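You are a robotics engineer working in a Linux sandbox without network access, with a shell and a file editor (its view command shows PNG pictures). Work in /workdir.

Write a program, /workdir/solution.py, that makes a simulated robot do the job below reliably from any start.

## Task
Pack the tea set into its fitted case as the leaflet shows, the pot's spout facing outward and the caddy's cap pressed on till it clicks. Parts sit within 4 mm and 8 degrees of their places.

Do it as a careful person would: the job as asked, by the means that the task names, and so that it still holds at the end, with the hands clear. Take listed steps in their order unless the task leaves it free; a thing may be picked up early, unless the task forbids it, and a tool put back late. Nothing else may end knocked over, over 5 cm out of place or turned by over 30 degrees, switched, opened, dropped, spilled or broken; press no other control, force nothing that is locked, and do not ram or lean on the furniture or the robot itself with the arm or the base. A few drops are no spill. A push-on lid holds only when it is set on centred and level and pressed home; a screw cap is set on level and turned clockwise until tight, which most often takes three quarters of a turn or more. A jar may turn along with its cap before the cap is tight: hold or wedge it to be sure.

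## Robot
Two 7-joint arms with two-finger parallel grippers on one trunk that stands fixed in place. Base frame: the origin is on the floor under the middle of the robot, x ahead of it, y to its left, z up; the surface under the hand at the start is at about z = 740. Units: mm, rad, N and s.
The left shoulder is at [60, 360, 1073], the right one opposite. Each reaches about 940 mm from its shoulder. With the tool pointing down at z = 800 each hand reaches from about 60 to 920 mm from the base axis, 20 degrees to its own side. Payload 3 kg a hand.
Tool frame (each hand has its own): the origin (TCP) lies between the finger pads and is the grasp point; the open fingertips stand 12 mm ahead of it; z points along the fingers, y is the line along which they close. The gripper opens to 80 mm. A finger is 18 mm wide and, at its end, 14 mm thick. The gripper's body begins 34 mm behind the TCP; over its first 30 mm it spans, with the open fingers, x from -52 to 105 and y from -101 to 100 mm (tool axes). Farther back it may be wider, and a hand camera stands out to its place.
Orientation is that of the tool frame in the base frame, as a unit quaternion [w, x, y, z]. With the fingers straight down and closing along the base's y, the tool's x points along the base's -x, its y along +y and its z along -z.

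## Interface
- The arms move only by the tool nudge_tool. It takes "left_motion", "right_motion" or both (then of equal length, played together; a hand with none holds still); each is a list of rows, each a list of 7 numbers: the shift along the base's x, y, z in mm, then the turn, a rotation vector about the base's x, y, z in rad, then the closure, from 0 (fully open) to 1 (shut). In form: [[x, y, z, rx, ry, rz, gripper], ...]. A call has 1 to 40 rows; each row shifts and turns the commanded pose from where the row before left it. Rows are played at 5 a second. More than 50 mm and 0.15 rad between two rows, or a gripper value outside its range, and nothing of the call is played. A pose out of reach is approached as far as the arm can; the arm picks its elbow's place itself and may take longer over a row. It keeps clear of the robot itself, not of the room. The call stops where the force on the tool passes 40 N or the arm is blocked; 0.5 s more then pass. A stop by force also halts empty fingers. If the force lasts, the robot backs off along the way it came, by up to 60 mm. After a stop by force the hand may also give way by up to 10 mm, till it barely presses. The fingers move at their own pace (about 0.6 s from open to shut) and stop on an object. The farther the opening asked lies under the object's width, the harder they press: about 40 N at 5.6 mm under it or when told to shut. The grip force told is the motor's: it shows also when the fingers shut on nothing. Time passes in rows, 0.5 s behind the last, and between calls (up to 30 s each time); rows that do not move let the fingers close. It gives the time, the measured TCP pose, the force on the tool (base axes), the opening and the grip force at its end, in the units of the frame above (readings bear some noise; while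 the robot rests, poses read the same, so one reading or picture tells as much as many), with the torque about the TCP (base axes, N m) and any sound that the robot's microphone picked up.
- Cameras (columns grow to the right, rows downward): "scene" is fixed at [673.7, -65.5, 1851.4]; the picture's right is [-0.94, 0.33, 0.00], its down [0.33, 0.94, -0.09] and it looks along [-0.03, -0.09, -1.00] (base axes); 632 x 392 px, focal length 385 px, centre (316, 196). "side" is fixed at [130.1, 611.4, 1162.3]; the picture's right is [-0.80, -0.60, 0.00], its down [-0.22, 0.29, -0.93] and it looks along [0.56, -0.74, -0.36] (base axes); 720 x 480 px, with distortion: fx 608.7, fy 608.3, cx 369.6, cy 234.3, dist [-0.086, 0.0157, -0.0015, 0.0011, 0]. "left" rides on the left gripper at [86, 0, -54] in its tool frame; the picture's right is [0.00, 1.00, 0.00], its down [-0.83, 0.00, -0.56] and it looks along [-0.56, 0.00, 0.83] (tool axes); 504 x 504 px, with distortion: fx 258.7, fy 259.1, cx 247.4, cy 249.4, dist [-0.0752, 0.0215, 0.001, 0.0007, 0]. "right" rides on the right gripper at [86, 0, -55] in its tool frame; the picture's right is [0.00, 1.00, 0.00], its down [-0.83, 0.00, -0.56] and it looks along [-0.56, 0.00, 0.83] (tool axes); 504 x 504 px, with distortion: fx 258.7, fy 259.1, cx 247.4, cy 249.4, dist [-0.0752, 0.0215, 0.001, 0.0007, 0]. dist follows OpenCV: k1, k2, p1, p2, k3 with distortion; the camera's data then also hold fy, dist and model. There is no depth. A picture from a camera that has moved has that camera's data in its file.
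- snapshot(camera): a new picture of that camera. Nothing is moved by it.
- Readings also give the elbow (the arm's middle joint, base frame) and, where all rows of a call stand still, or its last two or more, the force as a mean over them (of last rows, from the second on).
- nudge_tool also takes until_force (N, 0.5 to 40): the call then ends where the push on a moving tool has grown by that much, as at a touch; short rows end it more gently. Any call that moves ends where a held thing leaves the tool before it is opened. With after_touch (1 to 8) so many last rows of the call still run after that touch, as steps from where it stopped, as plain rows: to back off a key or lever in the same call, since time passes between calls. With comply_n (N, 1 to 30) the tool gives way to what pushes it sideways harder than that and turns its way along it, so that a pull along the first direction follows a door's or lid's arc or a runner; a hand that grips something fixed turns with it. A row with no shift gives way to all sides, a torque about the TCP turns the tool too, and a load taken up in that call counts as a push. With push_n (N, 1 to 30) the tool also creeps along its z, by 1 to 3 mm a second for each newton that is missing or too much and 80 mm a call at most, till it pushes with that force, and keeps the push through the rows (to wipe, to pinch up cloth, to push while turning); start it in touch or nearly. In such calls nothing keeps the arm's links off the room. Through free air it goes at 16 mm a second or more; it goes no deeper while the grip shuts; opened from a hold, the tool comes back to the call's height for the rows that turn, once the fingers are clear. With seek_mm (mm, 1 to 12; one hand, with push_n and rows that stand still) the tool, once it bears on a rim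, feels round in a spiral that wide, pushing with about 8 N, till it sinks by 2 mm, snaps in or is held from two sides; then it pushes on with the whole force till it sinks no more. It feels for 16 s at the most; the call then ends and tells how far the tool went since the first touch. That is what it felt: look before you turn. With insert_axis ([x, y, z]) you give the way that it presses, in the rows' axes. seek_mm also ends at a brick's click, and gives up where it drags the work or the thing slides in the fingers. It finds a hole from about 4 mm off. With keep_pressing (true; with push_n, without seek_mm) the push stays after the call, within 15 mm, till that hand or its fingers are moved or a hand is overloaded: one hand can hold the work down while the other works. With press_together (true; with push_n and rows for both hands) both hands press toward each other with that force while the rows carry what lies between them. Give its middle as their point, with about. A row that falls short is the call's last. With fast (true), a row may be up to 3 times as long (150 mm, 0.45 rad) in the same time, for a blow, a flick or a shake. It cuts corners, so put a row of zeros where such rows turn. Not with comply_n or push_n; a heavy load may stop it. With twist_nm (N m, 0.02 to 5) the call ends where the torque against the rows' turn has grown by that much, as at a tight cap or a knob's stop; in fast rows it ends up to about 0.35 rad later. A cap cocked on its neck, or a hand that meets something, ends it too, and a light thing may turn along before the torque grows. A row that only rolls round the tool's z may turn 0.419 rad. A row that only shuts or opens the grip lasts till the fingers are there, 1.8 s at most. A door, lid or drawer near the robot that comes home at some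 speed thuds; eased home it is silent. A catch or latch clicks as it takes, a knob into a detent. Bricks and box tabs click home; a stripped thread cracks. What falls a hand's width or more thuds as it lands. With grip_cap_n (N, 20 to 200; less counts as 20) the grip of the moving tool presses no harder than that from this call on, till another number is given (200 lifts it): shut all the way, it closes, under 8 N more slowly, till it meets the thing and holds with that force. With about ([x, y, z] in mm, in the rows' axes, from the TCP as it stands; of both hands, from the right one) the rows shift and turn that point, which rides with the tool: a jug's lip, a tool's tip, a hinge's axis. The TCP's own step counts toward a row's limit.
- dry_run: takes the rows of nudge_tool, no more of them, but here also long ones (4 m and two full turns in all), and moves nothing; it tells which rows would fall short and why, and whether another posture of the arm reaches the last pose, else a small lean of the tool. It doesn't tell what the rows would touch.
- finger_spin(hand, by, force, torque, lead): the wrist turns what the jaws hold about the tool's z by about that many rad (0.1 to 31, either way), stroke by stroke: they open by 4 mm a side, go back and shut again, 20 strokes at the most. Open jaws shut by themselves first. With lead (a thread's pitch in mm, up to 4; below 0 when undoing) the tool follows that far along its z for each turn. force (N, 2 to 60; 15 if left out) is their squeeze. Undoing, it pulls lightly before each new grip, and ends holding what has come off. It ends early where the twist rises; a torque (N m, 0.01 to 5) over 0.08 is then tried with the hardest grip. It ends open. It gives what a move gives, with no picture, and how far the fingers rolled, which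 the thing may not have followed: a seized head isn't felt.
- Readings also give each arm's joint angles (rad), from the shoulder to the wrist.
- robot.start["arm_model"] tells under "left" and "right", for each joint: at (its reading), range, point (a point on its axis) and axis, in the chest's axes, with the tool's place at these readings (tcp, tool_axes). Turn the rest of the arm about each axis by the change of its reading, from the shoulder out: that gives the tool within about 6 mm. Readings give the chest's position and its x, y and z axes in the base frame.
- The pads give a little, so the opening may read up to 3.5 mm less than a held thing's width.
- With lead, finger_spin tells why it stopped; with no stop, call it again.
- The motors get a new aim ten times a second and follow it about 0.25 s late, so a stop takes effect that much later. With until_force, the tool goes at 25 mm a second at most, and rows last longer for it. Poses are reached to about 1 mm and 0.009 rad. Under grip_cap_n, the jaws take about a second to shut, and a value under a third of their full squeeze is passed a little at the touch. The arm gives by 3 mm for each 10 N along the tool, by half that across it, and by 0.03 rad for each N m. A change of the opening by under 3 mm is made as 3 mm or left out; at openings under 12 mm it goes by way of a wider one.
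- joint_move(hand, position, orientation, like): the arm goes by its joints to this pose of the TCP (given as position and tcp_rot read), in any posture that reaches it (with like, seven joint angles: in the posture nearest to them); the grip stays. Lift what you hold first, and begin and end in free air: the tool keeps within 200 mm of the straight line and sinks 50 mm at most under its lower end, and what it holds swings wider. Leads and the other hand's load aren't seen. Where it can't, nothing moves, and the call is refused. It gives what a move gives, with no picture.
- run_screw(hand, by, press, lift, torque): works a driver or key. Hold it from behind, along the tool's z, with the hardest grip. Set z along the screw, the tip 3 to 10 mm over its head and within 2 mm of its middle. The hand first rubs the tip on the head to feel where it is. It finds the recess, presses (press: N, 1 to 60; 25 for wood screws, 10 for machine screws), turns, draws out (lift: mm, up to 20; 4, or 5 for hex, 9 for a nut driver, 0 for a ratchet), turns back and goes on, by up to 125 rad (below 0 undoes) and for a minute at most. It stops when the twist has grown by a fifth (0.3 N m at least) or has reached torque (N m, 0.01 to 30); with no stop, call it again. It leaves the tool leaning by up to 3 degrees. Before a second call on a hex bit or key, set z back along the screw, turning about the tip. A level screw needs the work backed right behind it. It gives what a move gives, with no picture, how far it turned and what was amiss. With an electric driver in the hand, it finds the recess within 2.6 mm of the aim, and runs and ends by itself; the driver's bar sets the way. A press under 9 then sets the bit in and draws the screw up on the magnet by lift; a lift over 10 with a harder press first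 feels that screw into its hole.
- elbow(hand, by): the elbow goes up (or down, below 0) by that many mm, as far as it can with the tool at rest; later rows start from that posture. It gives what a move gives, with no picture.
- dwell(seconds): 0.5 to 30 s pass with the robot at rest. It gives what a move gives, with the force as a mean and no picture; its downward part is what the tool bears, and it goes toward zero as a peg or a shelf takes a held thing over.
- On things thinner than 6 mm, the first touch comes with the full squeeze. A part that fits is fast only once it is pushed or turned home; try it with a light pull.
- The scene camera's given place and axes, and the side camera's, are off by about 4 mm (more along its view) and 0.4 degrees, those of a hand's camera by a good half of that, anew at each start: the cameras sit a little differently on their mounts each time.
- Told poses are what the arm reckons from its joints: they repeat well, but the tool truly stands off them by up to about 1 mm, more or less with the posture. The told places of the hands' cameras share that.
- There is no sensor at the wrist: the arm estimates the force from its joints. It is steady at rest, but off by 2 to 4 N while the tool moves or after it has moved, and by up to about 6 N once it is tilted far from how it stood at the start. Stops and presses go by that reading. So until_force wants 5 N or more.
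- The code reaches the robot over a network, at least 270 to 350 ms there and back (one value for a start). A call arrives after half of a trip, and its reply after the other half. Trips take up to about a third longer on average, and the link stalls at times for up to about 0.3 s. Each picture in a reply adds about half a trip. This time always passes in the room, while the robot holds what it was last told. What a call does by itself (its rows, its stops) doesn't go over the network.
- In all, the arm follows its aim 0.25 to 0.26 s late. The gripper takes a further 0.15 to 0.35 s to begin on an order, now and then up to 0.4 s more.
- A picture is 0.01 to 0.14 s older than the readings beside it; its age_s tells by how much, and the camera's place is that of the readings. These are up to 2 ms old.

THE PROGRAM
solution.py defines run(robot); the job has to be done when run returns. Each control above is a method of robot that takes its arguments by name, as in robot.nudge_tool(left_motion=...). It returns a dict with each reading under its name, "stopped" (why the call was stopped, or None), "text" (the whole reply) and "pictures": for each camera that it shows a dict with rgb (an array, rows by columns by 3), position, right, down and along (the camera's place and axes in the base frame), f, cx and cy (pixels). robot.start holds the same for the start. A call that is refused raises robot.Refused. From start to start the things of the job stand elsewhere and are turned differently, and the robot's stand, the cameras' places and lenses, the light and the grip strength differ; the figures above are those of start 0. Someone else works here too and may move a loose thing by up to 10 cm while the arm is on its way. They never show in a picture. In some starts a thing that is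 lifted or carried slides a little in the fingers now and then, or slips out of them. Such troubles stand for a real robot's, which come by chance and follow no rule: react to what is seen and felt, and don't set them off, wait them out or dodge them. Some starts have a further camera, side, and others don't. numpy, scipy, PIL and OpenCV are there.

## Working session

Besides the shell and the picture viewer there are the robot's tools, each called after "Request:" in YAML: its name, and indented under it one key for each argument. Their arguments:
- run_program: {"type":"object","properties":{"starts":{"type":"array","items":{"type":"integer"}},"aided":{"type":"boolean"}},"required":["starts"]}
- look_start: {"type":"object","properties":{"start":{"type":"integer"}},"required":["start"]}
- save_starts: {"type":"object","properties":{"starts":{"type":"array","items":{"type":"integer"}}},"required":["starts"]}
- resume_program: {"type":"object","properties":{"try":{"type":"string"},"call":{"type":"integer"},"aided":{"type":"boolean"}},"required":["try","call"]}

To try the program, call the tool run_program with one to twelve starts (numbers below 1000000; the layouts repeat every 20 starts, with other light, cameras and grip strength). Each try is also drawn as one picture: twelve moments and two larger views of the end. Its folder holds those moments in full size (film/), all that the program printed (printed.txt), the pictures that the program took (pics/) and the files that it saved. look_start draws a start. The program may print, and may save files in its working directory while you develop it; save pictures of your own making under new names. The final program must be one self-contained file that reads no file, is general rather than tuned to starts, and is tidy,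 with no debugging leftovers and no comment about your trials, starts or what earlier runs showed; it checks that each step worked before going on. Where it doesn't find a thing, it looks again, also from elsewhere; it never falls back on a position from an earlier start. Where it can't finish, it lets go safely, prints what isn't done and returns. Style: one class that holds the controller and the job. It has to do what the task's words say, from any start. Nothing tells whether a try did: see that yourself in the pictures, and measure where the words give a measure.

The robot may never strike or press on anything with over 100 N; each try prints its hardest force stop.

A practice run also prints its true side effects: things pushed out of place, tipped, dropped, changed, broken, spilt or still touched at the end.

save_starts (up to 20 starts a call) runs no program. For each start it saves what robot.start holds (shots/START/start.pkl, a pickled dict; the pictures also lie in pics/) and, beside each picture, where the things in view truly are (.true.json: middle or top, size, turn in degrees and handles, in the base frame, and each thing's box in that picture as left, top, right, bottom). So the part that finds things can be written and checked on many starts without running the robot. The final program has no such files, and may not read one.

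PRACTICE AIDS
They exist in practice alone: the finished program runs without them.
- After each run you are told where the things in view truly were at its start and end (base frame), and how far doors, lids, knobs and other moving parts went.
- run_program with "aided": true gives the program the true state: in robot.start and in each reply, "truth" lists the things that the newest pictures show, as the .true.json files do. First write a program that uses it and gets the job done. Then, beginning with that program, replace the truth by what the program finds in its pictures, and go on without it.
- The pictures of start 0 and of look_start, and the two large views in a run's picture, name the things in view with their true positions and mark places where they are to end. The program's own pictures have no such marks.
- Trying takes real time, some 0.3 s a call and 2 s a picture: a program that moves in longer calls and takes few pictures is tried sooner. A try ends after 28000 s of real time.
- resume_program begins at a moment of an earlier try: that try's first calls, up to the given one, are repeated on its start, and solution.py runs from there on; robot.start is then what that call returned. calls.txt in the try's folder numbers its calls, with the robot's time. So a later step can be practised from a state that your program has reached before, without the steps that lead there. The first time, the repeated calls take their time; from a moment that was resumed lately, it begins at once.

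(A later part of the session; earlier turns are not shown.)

```bash
cd /workdir && cat src/p3.py; cat src/dev.py
```

```text
# ---------------------------------------------------------------- the hand

FINGERTIP = 12.0
FULL_GAP = 80.0


def hand_boxes(narrow, wide):
    """Boxes (low and high corner, tool frame) round the hand with its fingers anywhere between two gaps."""
    boxes = [[(-21, -103, -70), (21, 103, -34)], [(-24, -105, -112), (24, 105, -70)],
             [(-53, -15, -84), (-21, 15, -43)], [(70, -15, -84), (108, 15, -45)], [(21, -7, -100), (70, 7, -66)],
             [(-50, -100, -155), (70, 100, -112)], [(-55, -55, -270), (55, 55, -155)]]
    for half, inner, outer, back, front in [(9, 0, 14, -3, FINGERTIP), (9.5, 0, 18, -9, -3),
                                            (10.5, 8, 22, -15, -9), (10.5, 10, 26, -34, -15)]:
        boxes += [[(-half, narrow / 2 + inner, back), (half, wide / 2 + outer, front)],
                  [(-half, -wide / 2 - outer, back), (half, -narrow / 2 - inner, front)]]
    return np.array(boxes, float)


def box_corners(boxes):
    return np.asarray(boxes)[..., list(product((0, 1), repeat=3)), range(3)].reshape(-1, 3)


# ---------------------------------------------------------------- pictures

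def make_view(picture, tool, camera, gap, foam):
    """A hand camera's picture with its edge strengths and the pixels that the hand leaves free."""
    rgb = picture['rgb'].astype(np.float32)
    smooth = cv2.GaussianBlur(rgb, (0, 0), 0.7)
    light = cv2.GaussianBlur(rgb.mean(2), (0, 0), 4) + 25
    channels = smooth @ np.array([[0.33, 0.9, 0.4], [0.33, -0.9, 0.4], [0.33, 0, -0.8]], np.float32)
    gx, gy = (cv2.Scharr(channels, -1, *order) / (32 * light[..., None]) for order in ((1, 0), (0, 1)))
    view = Record(rgb=smooth, tensor=np.dstack([(gx * gx).sum(2), (gx * gy).sum(2), (gy * gy).sum(2)]),
                  tool=tool, camera=camera, foam=np.float32(foam),
                  focal=np.array([picture['f'], picture.get('fy', picture['f'])]),
                  centre=np.array([picture['cx'], picture['cy']]), dist=np.array(picture.get('dist', np.zeros(5))))
    view.free = np.zeros(rgb.shape[:2], np.uint8)
    view.free[4:-4, 4:-4] = 1
    boxes = hand_boxes(gap, gap)
    for box in [boxes[0], *boxes[7:]]:
        corners = box_corners(box)
        points = np.vstack([corners, subdivide(corners[[0, 1, 4, 5]], corners[[2, 3, 6, 7]], 20.0)[0]])
        cv2.fillConvexPoly(view.free, cv2.convexHull(project(view, carry(tool, points)).astype(np.int32)), 0)
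    view.free = cv2.erode(view.free, np.ones((7, 7), np.uint8))
    return view


def camera_pose(picture):
    axes = np.array([picture[key] for key in ('right', 'down', 'along')], float).T
    return pose(picture['position'], Rotation.from_matrix(axes).as_matrix())


def project(view, points):
    local = (points - view.camera[:3, 3]) @ view.camera[:3, :3]
    depth = np.maximum(local[..., 2], 1e-3)
    x, y = np.clip(local[..., 0] / depth, -3, 3), np.clip(local[..., 1] / depth, -3, 3)
    k1, k2, p1, p2, _ = view.dist
    r2 = x * x + y * y
    scale = 1 + r2 * (k1 + k2 * r2)
    return np.stack([x * scale + 2 * p1 * x * y + p2 * (r2 + 2 * x * x),
                     y * scale + p1 * (r2 + 2 * y * y) + 2 * p2 * x * y], -1) * view.focal + view.centre


def sample(image, pixels):
    pixels = pixels.astype(np.float32)
    return cv2.remap(image, pixels[..., 0], pixels[..., 1], cv2.INTER_LINEAR)


def contrast(tensor, normals):
    """Strength of the picture's edges across the given normals, less that along them."""
    nx, ny = normals[..., 0], normals[..., 1]
    across = tensor[..., 0] * nx * nx + 2 * tensor[..., 1] * nx * ny + tensor[..., 2] * ny * ny
    return np.sqrt(np.maximum(across - 3 * (tensor[..., 0] + tensor[..., 2] - across), 0))


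def sureness(strengths):
    return strengths ** 2 / (strengths ** 2 + 0.018 ** 2)


def match_edges(view, points, tangents, reach):
    """For model edge points: the offset of the picture's edge (px), its strength and px per mm."""
    pixels = project(view, points)
    along = unit(project(view, points + 0.5 * tangents) - pixels)
    normals = along[:, ::-1] * [-1, 1]
    steps = np.arange(-np.ceil(2 * reach) - 1, np.ceil(2 * reach) + 1.1, 1.0)
    lines = pixels[:, None] + steps[:, None] * normals[:, None]
    tensor = sum(sample(view.tensor, lines + side * along[:, None]) for side in (-1.2, 0, 1.2)) / 3
    profile = contrast(tensor, normals[:, None])
    before, middle, after = profile[:, :-2], profile[:, 1:-1], profile[:, 2:]
    peak = (middle > before) & (middle >= after)
    offsets = steps[1:-1] + np.where(peak, 0.5 * (after - before) / np.maximum(2 * middle - before - after, 1e-9), 0)
    best = np.argmax(peak * np.sqrt(middle) * np.exp(-0.5 * (offsets / reach) ** 2), 1)
    rows = np.arange(len(points))
    slopes = 10 * np.sum((project(view, points + 0.1 * np.eye(3)[:, None]) - pixels) * normals, 2).T
    return offsets[rows, best], (peak * middle)[rows, best], slopes


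def look_up(image, pixels):
    pixels = np.rint(pixels).astype(int)
    return image[np.clip(pixels[..., 1], 0, image.shape[0] - 1), np.clip(pixels[..., 0], 0, image.shape[1] - 1)]


def in_sight(view, points, blockers):
    """Which points show in the view past the hand and the blockers, a list of (shape, frame)."""
    eye = view.camera[:3, 3]
    shown = look_up(view.free, project(view, points)) > 0
    rays = unit(points - eye)
    for shape, frame in blockers:
        local_eye, local = carry(inverse(frame), eye), carry(inverse(frame), points)
        if shape is CASE:
            below = np.flatnonzero(shown & (local[:, 2] < -0.5))
            crossing = local_eye + (local[below] - local_eye) * (local_eye[2] / (local_eye[2] - local[below, 2:]))
            inside = depth_in(CASE_OUTLINE, local[below]) > 0
            shown[below] = np.where(inside, depth_in_pockets(crossing) > 1, depth_in(CASE_OUTLINE, crossing) < -1)
        else:
            near = np.linalg.norm(np.cross(carry(frame, shape.middle) - eye, rays), axis=1) < shape.radius
            near = np.flatnonzero(shown & near)
            if len(near):
                shown[near] = ~hidden(shape, local_eye, local[near])
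    return shown


def edges_in_sight(view, shape, frame, blockers):
    """Numbers and weights of the shape's edge samples that show in the view."""
    if np.linalg.norm(project(view, carry(frame, shape.middle)) - view.centre) > 330 + 2 * shape.radius:
        return np.zeros(0, int), np.zeros(0)
    numbers, weights = outline(shape, carry(inverse(frame), view.camera[:3, 3]))
    shown = in_sight(view, carry(frame, shape.points[numbers]), blockers)
    return numbers[shown], weights[shown]


def edge_equations(view, shape, frame, numbers, weights, reach):
    """Rows (px per twist of the frame), offsets (px) and weights of the edge samples' matches."""
    points = carry(frame, shape.points[numbers])
    offsets, strengths, slopes = match_edges(view, points, shape.tangents[numbers] @ frame[:3, :3].T, reach)
    trust = sureness(strengths) / (1 + (2 * offsets / max(reach, 1.5)) ** 2)
    return np.c_[slopes, np.cross(points - frame[:3, 3], slopes)], offsets, weights * trust / 4


def fit(shape, frame, views, spread, reaches, blockers=(), expected=None, axes=np.eye(3)):
    """The shape's pose that matches the views' edges.

    spread is how far (mm, degrees) it may lie from the expected pose along and about the given axes.
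    """
    expected = frame if expected is None else expected
    scaled = np.kron(np.eye(2), axes.T) / np.r_[spread[:3], np.radians(spread[3:])][:, None]
    prior = scaled.T @ scaled
    for step, reach in enumerate(reaches):
        if step % 2 == 0:
            sights = [(view, *edges_in_sight(view, shape, frame, blockers)) for view in views]
        matrix, vector = prior.copy(), prior @ twist_between(frame, expected)
        for view, numbers, weights in sights:
            if len(numbers):
                rows, offsets, trust = edge_equations(view, shape, frame, numbers, weights, reach)
                matrix += rows.T @ (rows * trust[:, None])
                vector += rows.T @ (offsets * trust)
        frame = twisted(frame, np.linalg.solve(matrix, vector))
    return frame


def align_case(case, view):
    """The pose near the given one at which the case matches the view best."""
    best = Record(edges=-1)
    for shift in product((0, 9, -9), (0, 5, -5), (0, 5, -5)):
        frame = fit(CASE, pose(shift[::-1]) @ case, [view], (8, 8, 8, 0.5, 0.5, 1), (5, 4, 3, 2, 1.5, 1))
        edges = support(CASE, frame, [view]).edges
        if edges > best.edges:
            best = Record(edges=edges, frame=frame)
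        if edges > 0.85:
            break
    return best.frame


def calibrate(views, case, doubt):
    """The case's pose and the error of the camera's mount that make the views agree.

    doubt is how far the case may lie from the given pose. Each view has a small error of its own besides.
    """
    told = [view.camera for view in views]
    prior = 1 / np.r_[doubt, 1e-4, 1e-4, 1, 2.5, 2.5, 4, [0.005] * 3, ([0.4] * 3 + [0.0007] * 3) * len(views)] ** 2
    errors = [inverse(view.camera) @ case @ inverse(align_case(case, view)) @ view.camera for view in views]
    first, state = case, np.concatenate([np.zeros(12)] + [twist_between(pose(), error) for error in errors])
    for reach in (2, 2, 2, 1.5, 1, 1, 1):
        matrix, vector = np.diag(prior), -prior * state
        for k, view in enumerate(views):
            own = slice(12 + 6 * k, 18 + 6 * k)
            view.camera = told[k] @ twisted(pose(), state[6:12] + state[own])
            numbers, weights = edges_in_sight(view, CASE, case, ())
            if len(numbers):
                moves, offsets, trust = edge_equations(view, CASE, case, numbers, weights, reach)
                turns = moves[:, 3:] + np.cross(case[:3, 3] - view.camera[:3, 3], moves[:, :3])
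                rows = np.zeros((len(moves), len(prior)))
                rows[:, :6] = moves
                rows[:, 6:12] = rows[:, own] = -np.c_[moves[:, :3] @ told[k][:3, :3], turns @ told[k][:3, :3]]
                matrix += rows.T @ (rows * trust[:, None])
                vector += rows.T @ (offsets * trust)
        state += np.linalg.solve(matrix, vector)
        case = twisted(first, state[:6])
    return case, twisted(pose(), state[6:12])




# ==== dev only
import pickle, time, traceback, builtins, sys
np.set_printoptions(precision=1, suppress=True, linewidth=200)
LOG = open('log.txt', 'w'); SHOTS = []; STATE = Record(me=None, truth=None, calls=0)
def note(*a): builtins.print('%6.1f' % (STATE.me.reading['time_s'] if STATE.me else 0), *a, file=LOG, flush=True)
def print(*a):
    note('PRINT', *a)
    if 'packed' in a[0]: builtins.print(*a)
def tw(t): return t * [1, 1, 1, 57.3, 57.3, 57.3]
def pf(f): return '%s t%.1f y%.0f' % (f[:3, 3], tilt_of(f), np.degrees(np.arctan2(f[1, 0], f[0, 0])))
class Spy:
    def __init__(s, r): s.r = r; s.start = r.start; s.Refused = r.Refused
    def __getattr__(s, name):
        def call(**k):
            out = getattr(s.r, name)(**k); STATE.calls += 1
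            if out.get('truth'): STATE.truth = out['truth']
            if name == 'dry_run' and 'short' in out['text']: note('   dry', out['text'][:150])
            if name in ('nudge_tool', 'dwell'):
                h = 'left' if 'left_motion' in k else 'right'
                extra = [l for l in out['text'].split('\n') if l and not l.startswith(('left_', 'right_', 'chest', 'time_s', 'truth')) and 'joints allow' not in l and 'stops so far' not in l]
                if out['stopped'] or extra: note('   stop', STATE.calls, h, out['stopped'], out[h + '_position'], out[h + '_wrist_force'], 'gap', out[h + '_finger_gap'], [e[:160] for e in extra if str(out['stopped'])[:20] not in e])
            return out
        return call
def truth_of(kind, frame):
    if not STATE.truth: return ''
    m = carry(frame, SHAPES[kind].middle * Z); T = [t for t in STATE.truth if t['name'].endswith(kind)]
    if not T: return ''
    t = min(T, key=lambda t: np.linalg.norm(m - t['centre'])); return '| truth d%s t%s y%s' % (m - t['centre'], t['tilt'], t['yaw'])
def wrap(name, after=None, before=None):
    f = getattr(TeaSetPacker, name)
    def g(self, *a, **k):
        STATE.me = self
        if before: before(self, *a)
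        r = f(self, *a, **k)
        if after: after(self, r, *a)
        return r
    setattr(TeaSetPacker, name, g)
def keep(self, v, hand, pic):
    SHOTS.append(dict(pic={**pic, 'rgb': cv2.imencode('.png', pic['rgb'])[1]}, tool=v.tool, camera=v.camera, gap=self.gap(hand), foam=v.foam, t=self.reading['time_s'], hand=hand, call=STATE.calls,
        parts=[(p.kind, p.frame) for p in self.parts()], load=self.load and (self.load.kind, self.load.grip), bench=self.bench and dict(vars(self.bench)), packed=len(self.packed), truth=STATE.truth))
    v.n = len(SHOTS) - 1
wrap('view_of', keep)
wrap('search_table', lambda s, r, v: note('found', ' '.join('%s%.2f' % (p.kind[:3], p.support.score) for p in s.loose if hasattr(p, 'support')), 'missing', s.missing()))
wrap('search_near', lambda s, r, p: note('  near', p, '#%d' % (len(SHOTS) - 1), s.missing()))
wrap('press', lambda s, r, h: note('  pressed', s.clicked, s.reading[h + '_wrist_force']))
wrap('find_missing', lambda s, r: note('refound', [(p.kind, pf(p.frame), round(float(p.support.score), 2), truth_of(p.kind, p.frame)) for p in s.loose[-1:] if hasattr(p, 'support')], s.missing()))
wrap('choose', lambda s, p, *a: p and note('plan', len(s.packed), p.part.kind, p.hand, 'direct' if p.direct else 'RELAY %s' % p.goal[:3, 3], 'c%.1f' % p.cost, 'lean %.0f %.0f' % (angle_between(p.pick[:3, 2], -Z), angle_between(p.place[:3, 2], -Z)), 'tilt %.0f %.0f' % (tilt_of(p.part.frame), tilt_of(p.goal)), 'w%.0f' % p.grip.width, 'open %.0f' % p.opening, 'head %.0f %.0f' % (heading_of(p.hand, p.pick)[0], heading_of(p.hand, p.place)[0]), 'call', STATE.calls))
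wrap('set_fingers', lambda s, r, h, o: o == 0 and note('  gap', s.gap(h)))
wrap('study', lambda s, r, p, v: note('  study #%d' % v[-1].n, r, pf(p.frame), 's%(score).2f e%(edges).2f' % vars(support(SHAPES[p.kind], p.frame, v[-1:], s.blockers(p))), truth_of(p.kind, p.frame)))
def b_load(s, v): STATE.grip = s.load.grip
wrap('track_load', lambda s, r, v: note('  load #%d' % v.n, tw(twist_between(STATE.grip, s.load.grip)), 'e%.2f' % support(SHAPES[s.load.kind], v.tool @ s.load.grip, [v]).edges, 'gap', s.gap(s.load.hand), 'err', tw(twist_between(v.tool, s.tool_for(s.goal())))), b_load)
def b_case(s, v): STATE.case = s.bench.case
wrap('track_case', lambda s, r, v: note('  case #%d' % v[0].n, r, tw(twist_between(STATE.case, s.bench.case))), b_case)
wrap('let_go', None, lambda s, p: note('  release', tw(twist_between(s.tool_for(s.goal()), s.tool(s.load.hand))), s.reading[s.load.hand + '_wrist_force'], 'call', STATE.calls))
wrap('in_place', lambda s, r, n, p, v: note('  inplace #%d' % v[0].n, n, r.shown, r.right, 'e%.2f c%.2f s%.2f mm%.0f' % (r.seen.edges, r.seen.colour, r.seen.score, r.seen.seen), pf(inverse(s.bench.case) @ r.frame)))
wrap('finish_step', lambda s, r, h, p, v: note('PACKED', len(s.packed), p.kind, pf(inverse(s.bench.case) @ p.frame), truth_of(p.kind, p.frame), 'cpu %.0f' % time.process_time()))
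STATES = {}
class Enough(Exception): pass
def b_advance(s):
    if len(STATES) >= STOP: raise Enough
    STATES[STATE.calls] = pickle.dumps({k: v for k, v in vars(s).items() if k not in ('robot', 'reading')}); note('-- attempt at call', STATE.calls)
wrap('advance', None, b_advance)
_travel = TeaSetPacker.travel
def stress_travel(self, hand, target):
    key = self.due()
    if self.load and STRESS and key not in STATE.stressed and np.linalg.norm((target - self.tool(hand))[:2, 3]) > 60:
        STATE.stressed.add(key)
        if STATE.rng.random() < STRESS and self.load.kind in STRESS_KINDS:
            poses = route(hand, self.tool(hand), target, self.boxes(hand), self.cloud(), self.bench, 30)
            rows = self.rows(hand, poses)[-40:] if len(poses) <= 40 else None
            if rows:
                k = max(int(len(rows) * STATE.rng.uniform(0.3, 1.0)) - 2, 1)
                for r in rows[k:]: r[6] = float(1 - min(self.gap(hand) + 12, 80) / 80)
                self.reading = self.robot.nudge_tool(**{hand + '_motion': rows[:k + 4] + [[0] * 6 + [rows[-1][6]]] * 2})
                note('DROP', self.load.kind, self.tool(hand)[:3, 3], 'row', k, 'of', len(rows), 'case', carry(inverse(self.bench.case), self.tool(hand)[:3, 3]))
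                self.check_load('left the tool')
    return _travel(self, hand, target)
TeaSetPacker.travel = stress_travel
def run(robot):
    STATE.stressed = set(); STATE.rng = np.random.default_rng(int(abs(robot.start['left_position'][0]) * 10))
    try:
        if robot.start['time_s'] > 1:
            me = TeaSetPacker.__new__(TeaSetPacker); me.robot, me.reading = Spy(robot), robot.start
            vars(me).update(dict(doubts=[], misses=[]), **pickle.loads(RESUME)); STATE.calls = RESUME_CALL; STATE.stressed.add(me.due())
        else:
            me = TeaSetPacker(Spy(robot))
        me.run()
    except Enough:
        pass
    except BaseException:
        note(traceback.format_exc()); raise
    finally:
        pickle.dump(SHOTS, open('shots.pkl', 'wb')); pickle.dump(STATES, open('states.pkl', 'wb'))
```

```bash
cd /workdir && cat src/p4.py; cat dev/rl.py; cat dev/sum.sh dev/ed.py
```

```text
# ---------------------------------------------------------------- finding things

# Tints, less the foam's tint in the same camera: mean and spread.
PAINTS = {'foam': [(0, 0, 0), (0.14, 0.14, 0.6)], 'paper': [(-0.82, 0.02, 1.2), (0.1, 0.12, 0.4)],
          'clay': [(-0.4, -0.12, 0.1), (0.07, 0.08, 0.55)], 'green': [(-1.02, -0.05, 0.3), (0.09, 0.1, 0.8)],
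          'glaze': [(-0.84, 0.01, 0.7), (0.08, 0.08, 0.6)], 'blue': [(-1.2, 0.65, -0.3), (0.3, 0.25, 0.7)],
          'brass': [(-0.55, -0.65, 0.2), (0.12, 0.3, 0.8)], 'steel': [(-0.74, 0, 0.3), (0.1, 0.16, 0.7)],
          'bamboo': [(-0.59, -0.38, 0.65), (0.08, 0.11, 0.45)], 'cane': [(-0.52, -0.42, 0.7), (0.08, 0.12, 0.4)],
          'cleft': [(-0.33, -0.9, -0.3), (0.17, 0.25, 0.7)],
          'bristle': [(-0.66, -0.07, 0), (0.09, 0.12, 0.5)], 'shade': [(-0.7, -0.1, -0.3), (0.5, 0.5, 1.0)]}
USUAL_FOAM = np.array([0.9, -0.2, 3.85])
EDGE_DIRECTIONS = 8
TILE = 36.0
LEAN = 20
LEAST_SUPPORT, GOOD_SUPPORT = 0.4, 0.62


def tint(rgb):
    """log(red / green), log(blue / green) and log(brightness)."""
    return np.log(rgb + 4) @ np.array([[1, 0, 1 / 3], [-1, -1, 1 / 3], [0, 1, 1 / 3]], np.float32)


def likeness(tints, paint):
    mean, spread = np.array(PAINTS[paint], np.float32)
    return 1 / (1 + (np.sum(((tints - mean) / spread) ** 2, -1) / 4) ** 2)


def facing_skin(shape, eye, count):
    """Numbers of up to count surface samples that face the eye (in the shape's frame)."""
    numbers = np.flatnonzero(np.sum(unit(eye - shape.skin) * shape.normals, 1) > 0.35)
    numbers = numbers[np.linspace(0, len(numbers) - 1, min(count, len(numbers))).astype(int)]
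    return numbers[~hidden(shape, eye, shape.skin[numbers])]


def tints_of(view, shape, frame, blockers, count):
    """The tints that the view shows at surface samples of the shape, and the paints of these."""
    numbers = facing_skin(shape, carry(inverse(frame), view.camera[:3, 3]), count)
    numbers = numbers[in_sight(view, carry(frame, shape.skin[numbers]), blockers)]
    return tint(look_up(view.rgb, project(view, carry(frame, shape.skin[numbers])))) - view.foam, shape.paints[numbers]


def support(shape, frame, views, blockers=(), odds=1.0):
    """How well the views bear out a shape at a pose: shares of matching edges and colour, mm of edge seen."""
    seen, matched, colours = 1e-6, 0.0, []
    for view in views:
        numbers, weights = edges_in_sight(view, shape, frame, blockers)
        if len(numbers):
            offsets, strengths, slopes = match_edges(view, carry(frame, shape.points[numbers]),
                                                     shape.tangents[numbers] @ frame[:3, :3].T, 1.5)
            slack = 0.6 + 0.4 * np.linalg.norm(slopes, axis=1)
            matched += weights @ (sureness(strengths) * np.exp(-0.5 * (offsets / slack) ** 2))
            seen += weights.sum()
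            tints, paints = tints_of(view, shape, frame, blockers, 60)
            colours += [likeness(tints[paints == paint], paint) for paint in set(paints)]
    colour = np.concatenate(colours).mean() if colours else 0.0
    return Record(edges=matched / seen, colour=colour, seen=seen,
                  score=odds * matched / (seen + 15) * min(1, 0.15 + 1.15 * colour))


def best_plate(shape, paint, frames, views):
    """The frame at which the plate covers its paint in the views and has none of it round its border."""
    border = subdivide(shape.corners, np.roll(shape.corners, -1, 0), 20.0)[0]
    inside = shape.skin[np.random.default_rng(0).choice(len(shape.skin), 150)]
    points = np.vstack([border * 0.95, inside, border * 1.1])
    signs = np.r_[np.ones(len(border) + len(inside)), -np.ones(len(border)) * 2]
    frames = np.array(frames)
    world = points @ frames[:, :3, :3].transpose(0, 2, 1) + frames[:, None, :3, 3]
    scores = sum(look_up((likeness(tint(view.rgb) - view.foam, paint) - 0.3) * view.free, project(view, world)) @ signs
                 for view in views)
    return frames[np.argmax(scores)]


def match_case(case, views):
    """The pose within about 100 mm and 35 degrees of the given one at which the case covers the views' foam."""
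    for shifts, yaws in ((np.arange(-96, 97, 12), np.arange(-32, 33, 8)), (np.arange(-12, 13, 3), np.arange(-8, 9, 2))):
        frames = [case @ pose((x, y, 0), turn(Z, yaw)) for x, y, yaw in product(shifts, shifts, yaws)]
        case = best_plate(CASE, 'foam', frames, views)
    return case


def spot_case(view):
    """The case's rough pose, or None where the view does not show it."""
    points = np.array(list(product(np.arange(250, 1000, 5), np.arange(-600, 600, 5), [CASE_TOP])))
    foam = look_up(likeness(tint(view.rgb) - view.foam, 'foam') * view.free, project(view, points)) > 0.5
    if foam.sum() < 500:
        return None
    case = match_case(pose(np.median(points[foam], 0)), [view])
    case = fit(CASE, case, [view], (20, 20, 1, 1e-4, 1e-4, 5), (6, 6, 4, 3, 2, 2))
    return case if support(CASE, align_case(case, view), [view]).edges > 0.45 else None


def find_bench(case, views):
    """The case with the tray under it and the leaflet behind it."""
    tray = fit(TRAY, case @ pose((6.5, 0, -CASE_HEIGHT)), views, (20, 20, 0.001, 1e-4, 1e-4, 3), (10, 8, 6, 4, 2, 2),
               [(CASE, case)])
    slope = pose(rotation=turn(Y, -LEAFLET_SLOPE)) @ pose(LEAFLET_OUTLINE[0, 0] * X)
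    feet = [case @ pose((x, y, -CASE_HEIGHT - TRAY_THICKNESS), turn(Z, yaw))
            for x, y, yaw in product(range(130, 260, 10), range(-180, 181, 15), range(-12, 13, 4))]
    leaflet = best_plate(LEAFLET, 'paper', [foot @ slope for foot in feet], views)
    return Record(case=case, tray=tray, leaflet=fit(LEAFLET, leaflet, views, (10, 10, 3, 1, 1, 4), (10, 8, 6, 4, 2, 2)))


def standing(kind, rotation):
    """The pose in which a part so turned touches a level surface with its middle over the origin."""
    shape = SHAPES[kind]
    return pose([*-(rotation @ shape.middle)[:2], -(shape.corners @ rotation[2]).min()], rotation)


@cache
def likely_poses(kind, fallen):
    """Groups of poses over the origin: those in which the part rests or, if it has fallen, any at all."""
    if fallen:
        turns, lifts = Rotation.random(2400, 0).as_matrix(), np.linspace(-28, 40, 2400)
        return np.split(np.array([raised(standing(kind, each), lift) for each, lift in zip(turns, lifts)]), 6)
    symmetry, groups = KINDS[kind].symmetry, []
    for tilt in KINDS[kind].rests + ((LEAN,) if symmetry == ROUND else ()):
        yaws = np.arange(0, 360 / (symmetry if tilt % 180 == 0 else 1), 600 / SHAPES[kind].radius)
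        groups.append(np.array([standing(kind, turn(Z, yaw) @ turn(X, tilt)) for yaw in yaws]))
    return groups


@cache
def template(kind, direction):
    """Edge samples, their tangents, surface samples and their paints' numbers as seen from a direction."""
    shape = SHAPES[kind]
    eye = shape.middle + 270 * unit(np.array(direction, float))
    numbers, weights = outline(shape, eye)
    numbers = numbers[np.searchsorted(np.cumsum(weights), (np.arange(40) + 0.5) / 40 * weights.sum())]
    skin = facing_skin(shape, eye, 60)
    skin = skin[np.linspace(0, len(skin) - 1, 16).astype(int)]
    return (np.vstack([shape.points[numbers], shape.skin[skin]]), shape.tangents[numbers],
            [list(PAINTS).index(paint) for paint in shape.paints[skin]])


def evidence(view, plain):
    """Maps (0 to 255) of how well each pixel bears out an edge of each direction, and then each paint."""
    normals = ring(1, 2 * EDGE_DIRECTIONS)[:EDGE_DIRECTIONS].astype(np.float32)
    ceiling = np.where(cv2.erode(plain, np.ones((3, 3))), 1, 0.3).astype(np.float32)
    edges = [cv2.dilate(sureness(contrast(view.tensor, normal) / 1.5), np.ones((3, 3))) for normal in normals]
    edges = [np.minimum(cv2.GaussianBlur(edge, (0, 0), 1.2), ceiling) for edge in edges]
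    tints = tint(cv2.blur(view.rgb, (3, 3))) - view.foam
    return (255 * np.where(view.free, edges + [likeness(tints, paint) for paint in PAINTS], 0.3)).astype(np.uint8)


def match_templates(view, maps, kind, frames, steps):
    """Scores of a kind of part in one view, for each of the frames shifted by each of the steps."""
    eyes = np.einsum('ni,nij->nj', view.camera[:3, 3] - frames[:, :3, 3], frames[:, :3, :3]) - SHAPES[kind].middle
    points, tangents, paints = map(np.array, zip(*[template(kind, tuple(direction))
                                                   for direction in np.rint(5 * unit(eyes)).astype(int).tolist()]))
    points, tangents = (vectors @ frames[:, :3, :3].transpose(0, 2, 1) for vectors in (points, tangents))
    points += frames[:, None, :3, 3]
    pixels = project(view, points)
    along = project(view, points[:, :40] + tangents) - pixels[:, :40]
    directions = np.rint(np.arctan2(along[..., 0], -along[..., 1]) / np.pi * EDGE_DIRECTIONS).astype(int)
    layers = np.hstack([directions % EDGE_DIRECTIONS, EDGE_DIRECTIONS + paints])
    middle = points.mean((0, 1))
    shifts = np.rint(project(view, middle + steps) - project(view, middle)).astype(int) @ [1, maps.shape[2]]
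    pixels = np.rint(pixels).astype(int)
    places = np.ravel_multi_index((layers, pixels[..., 1], pixels[..., 0]), maps.shape, mode='clip')
    values = maps.take(places[..., None] + shifts, mode='clip')
    return values[:, :40].mean(1) / 255 * (0.2 + 0.8 * values[:, 40:].mean(1) / 255)


def proposals(views, plain, kinds, spots, bench, fallen):
    """Roughly placed parts that rest near the spots; edges count where the views in plain are free."""
    maps = [evidence(view, other.free) for view, other in zip(views, plain)]
    pixels = [project(view, spots + 15 * Z) for view in views]
    chosen = [best_views(views, spot + 15 * Z, 3) for spot in spots]
    grid = np.array(list(product(*[np.arange(1.5 - TILE / 2, TILE / 2, 3)] * 2, [0])))

    def peaks(layers, blur, window):
        """For each view, the strongest patch of the layers near each spot."""
        return np.array([look_up(cv2.dilate(cv2.blur(each[layers].max(0), (blur, blur)), np.ones((window, window))), at)
                         for each, at in zip(maps, pixels)]) / 255

    busy = peaks(slice(EDGE_DIRECTIONS), 31, 31)
    for kind in kinds:
        paints = set(SHAPES[kind].paints) - {'shade'}
        coloured = peaks([EDGE_DIRECTIONS + list(PAINTS).index(paint) for paint in paints], 9, 55)
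        for number, (spot, seeing) in enumerate(zip(spots, chosen)):
            if seeing and busy[seeing, number].mean() > 0.3 and coloured[seeing, number].mean() > 0.45:
                steps = grid + (ground(bench, spot + grid) - spot[2])[:, None] * Z
                for group in likely_poses(kind, fallen):
                    frames = pose(spot) @ group
                    scores = np.mean([match_templates(views[k], maps[k], kind, frames, steps) for k in seeing], 0)
                    frame, step = np.unravel_index(np.argmax(scores), scores.shape)
                    yield Record(kind=kind, frame=pose(steps[step]) @ frames[frame], score=scores[frame, step])


def middle_of(part):
    return carry(part.frame, SHAPES[part.kind].middle)


def tilt_of(frame):
    return angle_between(frame[:3, 2], Z)


def best_views(views, point, count):
    """Numbers of the views that show the point best."""
    offsets = [np.linalg.norm(project(view, point) - view.centre) for view in views]
    costs = [np.linalg.norm(view.camera[:3, 3] - point) * (1 + (off / 300) ** 2) for view, off in zip(views, offsets)]
    return [k for k in np.argsort(costs) if look_up(views[k].free, project(views[k], point))][:count]


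def floor(bench, points):
    """Height of the table or the tray under the points."""
    return bench.tray[2, 3] - TRAY_THICKNESS * (depth_in(TRAY_OUTLINE, carry(inverse(bench.tray), points)) < 0)


def depth_in_case(bench, points):
    return depth_in(CASE_OUTLINE, carry(inverse(bench.case), points))


def ground(bench, points):
    """Height of the table, the tray or the case under the points."""
    return np.where(depth_in_case(bench, points) > 0, bench.case[2, 3], floor(bench, points))


def spots_round(bench, centre, reach):
    """Points on the bench, a tile apart, within a reach (along x and y) of a centre and clear of the leaflet."""
    lines = [middle + np.arange(-half, half + 1, TILE) for middle, half in zip(centre, reach)]
    spots = np.array(list(product(*lines, [0])))
    spots[:, 2] = ground(bench, spots)
    on_leaflet = carry(inverse(bench.leaflet), spots)
    return spots[(on_leaflet[:, 2] > 10) | (np.abs(on_leaflet[:, 1]) > LEAFLET_OUTLINE[0, 1] + 20)]


def tipped_to(frame, tilt, centre):
    """The frame turned the shortest way about its point centre till its z stands at the tilt."""
    rotation = turn(unit(np.cross(frame[:3, 2], Z)), tilt_of(frame) - tilt) @ frame[:3, :3]
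    return pose(carry(frame, centre) - rotation @ centre, rotation)


def rested(kind, frame, bench):
    """The nearest pose in which the part lies still on a level surface."""
    shape = SHAPES[kind]
    frame = tipped_to(frame, min(np.abs(KINDS[kind].rests), key=lambda tilt: abs(tilt - tilt_of(frame))), shape.middle)
    corners = carry(frame, shape.corners)
    return pose(Z * (ground(bench, carry(frame, [shape.middle]))[0] - corners[:, 2].min())) @ frame


def refine(kind, frame, views, blockers, bench, reaches=(5, 4, 3, 2, 1.5, 1.5)):
    """A part fitted to the views from a rough pose: lying still, unless it clearly leans on something."""
    shape = SHAPES[kind]
    still = fit(shape, rested(kind, frame, bench), views, (10, 10, 0.6, 0.1, 0.1, 15), reaches, blockers)
    leaning = fit(shape, frame, views, (10, 10, 5, 10, 10, 15), reaches, blockers)
    corners = carry(leaning, shape.corners)
    afloat = abs(np.min(corners[:, 2] - ground(bench, corners))) > 4 and depth_in_case(bench, corners).max() < 0
    fits = [Record(kind=kind, frame=each, still=each is still, support=support(shape, each, views, blockers, odds))
            for each, odds in ((still, 1.0), (leaning, 0.7 if afloat else 0.9))]
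    return max(fits, key=lambda part: part.support.score)


def lookalikes(kind, frame):
    """The pose itself and the turned or upended ones in which the part looks much the same."""
    centre = pose(SHAPES[kind].middle * Z)
    return [frame @ centre @ pose(rotation=turn(Z, yaw) @ turn(X, roll)) @ inverse(centre)
            for yaw, roll in [(0, 0), *KINDS[kind].lookalikes]]


def polish(part, views, blockers, bench):
    """The best fit near a part's pose; several views also decide between the poses that look alike."""
    def best(frames):
        fits = [refine(part.kind, frame, views, blockers, bench, (4, 3, 2, 1.5)) for frame in frames]
        return max(fits + [part], key=lambda each: each.support.score * (1 + 0.06 * each.frame[2, 2]))

    spread = np.r_[4, 4, 2, np.full(3, 4 / SHAPES[part.kind].radius)]
    jolts = np.random.default_rng(0).normal(0, spread, (3, 5, 6))
    for stage in range(4):
        if stage % 3 == 0 and len(views) > 1:
            part = best(lookalikes(part.kind, part.frame))
        if stage % 3 == 0 and part.kind in ('tongs', 'brush'):
            part = best([part.frame @ pose(shift * X) for shift in (-24, -16, -8, 8, 16, 24)])
        if part.support.score > GOOD_SUPPORT or stage == 3:
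            return part
        part = best([twisted(part.frame, jolt) for jolt in jolts[stage]])


def overlaps(part, others):
    """Whether much of the part's surface touches or enters one of the others."""
    shape = SHAPES[part.kind]
    points = carry(part.frame, shape.skin[::len(shape.skin) // 60])
    for other in others:
        if np.linalg.norm(middle_of(other) - middle_of(part)) < shape.radius + SHAPES[other.kind].radius:
            gaps = SHAPES[other.kind].tree.query(carry(inverse(other.frame), points), distance_upper_bound=6)[0]
            if np.mean(gaps < 6) > 0.25:
                return True
    return False


def without_bench(view, bench):
    """The view less the long edges of the tray, the case and the leaflet, which could pass for a part's."""
    free = view.free.copy()
    for frame, border, z in [(bench.tray, TRAY_OUTLINE, 0), (bench.tray, TRAY_OUTLINE, -TRAY_THICKNESS),
                             (bench.case, CASE_OUTLINE, 0), (bench.case, CASE_OUTLINE, -CASE_HEIGHT),
                             (bench.case, FOAM_OUTLINE, 0), (bench.leaflet, LEAFLET_OUTLINE, 0)]:
        corners = carry(frame, np.c_[border, np.full(len(border), z)])
        points = subdivide(corners, np.roll(corners, -1, 0), 10.0)[0]
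        cv2.polylines(free, [np.rint(project(view, points)).astype(np.int32)], True, 0, 3)
    return Record(**{**vars(view), 'free': free})


def search(wanted, views, spots, known, bench, fallen=False):
    """Parts of the wanted kinds (a list with one entry for each part) that lie near the spots."""
    masked = [without_bench(view, bench) for view in views]
    rough = list(proposals(views, masked, set(wanted), spots, bench, fallen))
    blockers = [(CASE, bench.case)] + [(SHAPES[part.kind], part.frame) for part in known]
    found, doubtful = [], []

    def looks_at(part):
        return [masked[k] for k in best_views(views, middle_of(part), 4)]

    def room_for(part):
        return (wanted.count(part.kind) > sum(other.kind == part.kind for other in found)
                and abs(depth_in_case(bench, [middle_of(part)])[0]) > 8 and not overlaps(part, known + found))

    def consider(part):
        part = polish(part, looks_at(part), blockers, bench)
        if part.support.score > LEAST_SUPPORT and room_for(part):
            found.append(part)
            blockers.append((SHAPES[part.kind], part.frame))

    for kind in KINDS:
        tried = []
        for part in sorted((each for each in rough if each.kind == kind), key=lambda each: -each.score)[:300]:
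            repeats = sum(np.linalg.norm(place - middle_of(part)) < 25 for place in tried)
            if part.score > 0.25 and len(tried) < 10 + 4 * wanted.count(kind) and repeats < 4 and room_for(part):
                tried.append(middle_of(part))
                part = refine(kind, part.frame, looks_at(part), blockers, bench)
                if part.support.score > GOOD_SUPPORT:
                    consider(part)
                else:
                    doubtful.append(part)
    for part in sorted(doubtful, key=lambda each: -each.support.score):
        if part.support.score > 0.25 and room_for(part):
            consider(part)
    return found


import sys, pickle; sys.path.insert(0, '/workdir/dev')
import numpy as np, cv2
src = ''.join(open(f'/workdir/src/p{i}.py').read() for i in range(1, 6))
exec(src)
np.set_printoptions(precision=1, suppress=True, linewidth=200)
def shots(run): return pickle.load(open(f'/workdir/runs/{run}/shots.pkl', 'rb'))
def V(s):
    pic = {**s['pic'], 'rgb': cv2.imdecode(s['pic']['rgb'], 1)}
    v = make_view(pic, s['tool'], s['camera'], s['gap'], s['foam']); v.raw = pic['rgb']; return v
def B(s): return Record(**s['bench'])
def P(s): return [Record(kind=k, frame=f) for k, f in s['parts']]
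def pf(f): return '%s t%.1f y%.0f' % (f[:3, 3], tilt_of(f), np.degrees(np.arctan2(f[1, 0], f[0, 0])))
def draw(s, extra=(), known=True, zoom=1, crop=None, gain=1.0):
    v = V(s); img = cv2.resize(np.clip(v.raw[..., ::-1] * gain, 0, 255).astype(np.uint8), None, fx=zoom, fy=zoom, interpolation=cv2.INTER_CUBIC)
    items = [(SHAPES[k], f, (0, 255, 0)) for k, f in s['parts']] if known else []
    if known and s['load']: items.append((SHAPES[s['load'][0]], s['tool'] @ s['load'][1], (255, 255, 0)))
    items += [(SHAPES[k] if isinstance(k, str) else k, f, (255, 0, 255)) for k, f in extra]
    for sh, f, c in items:
        n, w = edges_in_sight(v, sh, f, ())
        for p in project(v, carry(f, sh.points[n])): cv2.circle(img, tuple(np.rint((p + .5) * zoom - .5).astype(int).tolist()), 0 if zoom < 2 else 1, c, -1)
    if crop is not None:
        c = np.rint(project(v, np.array(crop[0], float)) * zoom).astype(int); h = int(crop[1] * zoom)
        img = cv2.copyMakeBorder(img, h, h, h, h, 0); c = np.clip(c, 0, 504 * zoom).astype(int); img = img[c[1]:c[1] + 2 * h, c[0]:c[0] + 2 * h]
    return img
def mosaic(imgs, cols=3, name='a', labels=None):
    imgs = [i.copy() for i in imgs]
    for i, l in zip(imgs, labels or []): cv2.putText(i, str(l), (4, 16), 0, 0.55, (0, 255, 255), 2)
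    while len(imgs) % cols: imgs.append(imgs[0] * 0)
    cv2.imwrite(f'/workdir/view/{name}.jpg', np.vstack([np.hstack(imgs[i:i + cols]) for i in range(0, len(imgs), cols)]), [1, 88])
def track(S, name):
    last = None
    for i, s in enumerate(S):
        T = [(t['centre'], t['tilt']) for t in s['truth'] or [] if t['name'].endswith(name)]
        if T and T != last: print('  #%d t%.0f call %d' % (i, s['t'], s['call']), T); last = T
#!/bin/bash
# summary of troubles in runs with prefix $1
for d in /workdir/runs/$1_start*; do
  echo "== $(basename $d) $(grep -c PACKED $d/log.txt) packed, $(grep -c RELAY $d/log.txt) relay plans, $(grep PACKED $d/log.txt | tail -1 | grep -o 'cpu.*')"
  grep -E "PRINT|Traceback|Error|missing \['" $d/log.txt | grep -v "is packed" | cut -c1-${2:-130} | sed 's/PRINT Setback: //'
done
def sub(f, a, b, n=1):
    f = '/workdir/src/' + f + '.py'
    s = open(f).read(); assert s.count(a) >= 1, (f, a); open(f, 'w').write(s.replace(a, b) if n == 0 else s.replace(a, b, n))
```

```bash
cd /workdir; ls dev runs; cp -r src src_024; cat dev/lineup2.py; grep -n "inplace" runs/016_start1/log.txt | tail -12; grep -n "inplace" runs/016_start10/log.txt | tail -12
```

```text
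dev:
SRC.py
base.py
cache24.pkl
cache25.pkl
cache26.pkl
cache27.pkl
cache28.pkl
cache29.pkl
cache30.pkl
cache34.pkl
cal.py
cal1.pkl
cal1.py
cal2.py
cal3.py
cam.py
col.pkl
core.py
data.py
ed.py
exp4.py
found.py
found26.pkl
found29.pkl
hops.py
lineup.py
lineup2.py
m.py
m2.py
o1
o2
pot.py
pot2.py
pot3.py
potviews.pkl
press_head.py
r4.sh
refit.py
reg.py
rl.py
sum.sh
t1.py
t10.py
t2.py
t3.py
t4.py
t5.py
t6.py
t7.py
t8.py
t9.py
t_relay.py

runs:
002_start11
003_start11
004_start11
005_start11
006_start24
006_start25
006_start26
006_start27
006_start28
006_start29
006_start30
006_start34
007_start0
008_start11
008_start3
009_start3
010_start0
010_start1
010_start2
010_start3
010_start4
010_start5
010_start6
010_start7
010_start8
010_start9
011_start3
012_start3
013_start3
013_start5
013_start6
013_start9
014_start6
015_start9
016_start1
016_start10
016_start14
016_start17
016_start2
016_start4
016_start7
016_start8
017_start14
018_start14
019_start14
020_start14
021_start17
022_start17
023_start8
024_start8
exec(open('/workdir/dev/rl.py').read())
import glob, collections
np.set_printoptions(precision=2, suppress=True, linewidth=200)
OPT = {'fixed': (5, 5, 0.1, 1e-4, 1e-4, 2.5), 'z': (5, 5, 2, 1e-4, 1e-4, 2.5), '6': (5, 5, 2, 0.3, 0.3, 2.5)}
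R = collections.defaultdict(list)
for d in sorted(sum((glob.glob(f'/workdir/runs/{p}_start*') for p in sys.argv[1:]), [])):
    S = shots(d.split('/')[-1]); c0 = S[35]['bench']['case'][:3, 3]
    nominal = pose((np.round((c0[0] - 23) / 50) * 50 + 23, np.round(c0[1] / 50) * 50, 787)); done = set()
    for i, s in enumerate(S[:-1]):
        n = s['packed']
        if not s['load'] or n in done or n > 16 or STEPS[n].kind != s['load'][0] or n == 6 or not S[i - 1]['load']: continue
        kind = s['load'][0]; st = STEPS[n]
        while st.onto is not None: st = STEPS[st.onto]
        grip = S[i + 1]['load'][1] if S[i + 1]['load'] else s['load'][1]
        frame = s['tool'] @ grip; m = carry(frame, SHAPES[kind].middle * Z)
        if np.linalg.norm((m - carry(nominal, st.frame[:3, 3]))[:2]) > 6: continue
        done.add(n); v = V(s)
        T = min((t for t in s['truth'] if t['name'].endswith(kind)), key=lambda t: np.linalg.norm(m - t['centre']))
        true = np.array(T['centre']) - carry(nominal, st.frame[:3, 3])
        blockers = [(SHAPES[k], f) for k, f in s['parts']] + [(SHAPES[kind], frame)]; out = []
        case = fit(CASE, s['bench']['case'], [v], OPT['fixed'], (5, 4, 2, 1.5), blockers); A = s['tool'][:3, :3] * [1, 1, -1]
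        j = max(k for k in range(i) if not S[k]['load']); p = S[j]; pm = carry(p['tool'] @ S[j + 1]['load'][1], SHAPES[kind].middle * Z)
        pT = min((t for t in p['truth'] if t['name'].endswith(kind)), key=lambda t: np.linalg.norm(pm - t['centre']))
        out = [(m - T['centre']) @ A, (carry(case, st.frame[:3, 3]) - carry(nominal, st.frame[:3, 3])) @ A, (pm - pT['centre']) @ (p['tool'][:3, :3] * [1, 1, -1])]
        kind += s['hand'][0]
        R[kind].append(out)
for k, a in R.items():
    a = np.array(a); print('%-8s' % k, len(a), *['| %s %s %s' % (n, a[:, j].mean(0), a[:, j].std(0)) for j, n in enumerate(['part', 'pocket', 'pick'])])
545:1797.5   inplace #267 14 True True e0.90 c0.94 s0.88 mm892 [-19.7 -68.6  -4.2] t0.2 y89
546:1797.5   inplace #267 16 True True e0.83 c0.89 s0.80 mm473 [-76.4 -70.8 -11. ] t2.3 y-89
547:1797.5   inplace #269 15 True False e0.77 c0.90 s0.76 mm1305 [-76.9  66.4  -5. ] t5.4 y-90
550:1808.6   inplace #271 15 True True e0.52 c0.76 s0.51 mm806 [-76.9  65.8  -9.5] t5.7 y-90
555:1835.3   inplace #273 3 True True e0.80 c0.83 s0.79 mm928 [ 52.7 -28.4  17.9] t0.1 y-150
556:1835.3   inplace #276 5 True True e0.63 c0.85 s0.61 mm459 [52.  72.4 25.2] t1.1 y0
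557:1835.3   inplace #276 9 True True e0.75 c0.87 s0.74 mm675 [-19.3 101.1 -18.1] t0.1 y0
558:1835.3   inplace #275 10 True True e0.76 c0.86 s0.75 mm788 [-19.2  36.5 -18. ] t0.4 y1
559:1835.3   inplace #273 14 True True e0.89 c0.94 s0.87 mm890 [-19.7 -68.5  -4.2] t0.1 y89
560:1835.3   inplace #273 16 True True e0.81 c0.89 s0.79 mm474 [-76.3 -70.6 -11.3] t2.3 y-89
561:1835.3   inplace #275 15 True False e0.80 c0.87 s0.79 mm1332 [-76.9  66.1  -4.8] t5.5 y-90
564:1846.5   inplace #277 15 True True e0.53 c0.77 s0.52 mm814 [-76.4  66.  -10.1] t5.0 y-90
273:1133.2   inplace #161 12 True True e0.83 c0.91 s0.79 mm271 [-19.3 -68.3 -20. ] t0.3 y-0
298:1231.2   inplace #171 13 True True e0.94 c0.94 s0.89 mm278 [-19.6 -68.3 -11.8] t0.3 y-0
320:1304.8   inplace #181 14 True True e0.95 c0.93 s0.91 mm306 [-19.5 -68.5  -4.2] t0.3 y180
335:1367.6   inplace #188 15 True True e0.83 c0.86 s0.82 mm1310 [-76.6  68.6 -11.5] t0.1 y-90
350:1424.5   inplace #197 16 True True e0.83 c0.70 s0.78 mm593 [-76.7 -70.2 -10.9] t0.9 y-89
354:1446.3   inplace #200 3 True True e0.36 c0.34 s0.19 mm899 [ 50.3 -29.8  17.9] t6.8 y-0
355:1446.3   inplace #203 5 True True e0.62 c0.85 s0.60 mm482 [53.  71.7 26.1] t0.4 y-0
356:1446.3   inplace #203 9 True True e0.74 c0.86 s0.73 mm697 [-18.7 100.4 -17. ] t0.5 y-0
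357:1446.3   inplace #202 10 True True e0.76 c0.85 s0.74 mm806 [-19.7  34.9 -17. ] t1.5 y-150
358:1446.3   inplace #200 14 True True e0.81 c0.87 s0.79 mm882 [-20.1 -68.6  -3.5] t0.9 y179
359:1446.3   inplace #202 15 True True e0.78 c0.91 s0.77 mm1208 [-76.9  68.7  -9.8] t0.8 y-90
360:1446.3   inplace #200 16 True True e0.75 c0.72 s0.71 mm505 [-76.8 -69.6 -11.1] t2.5 y-89
```

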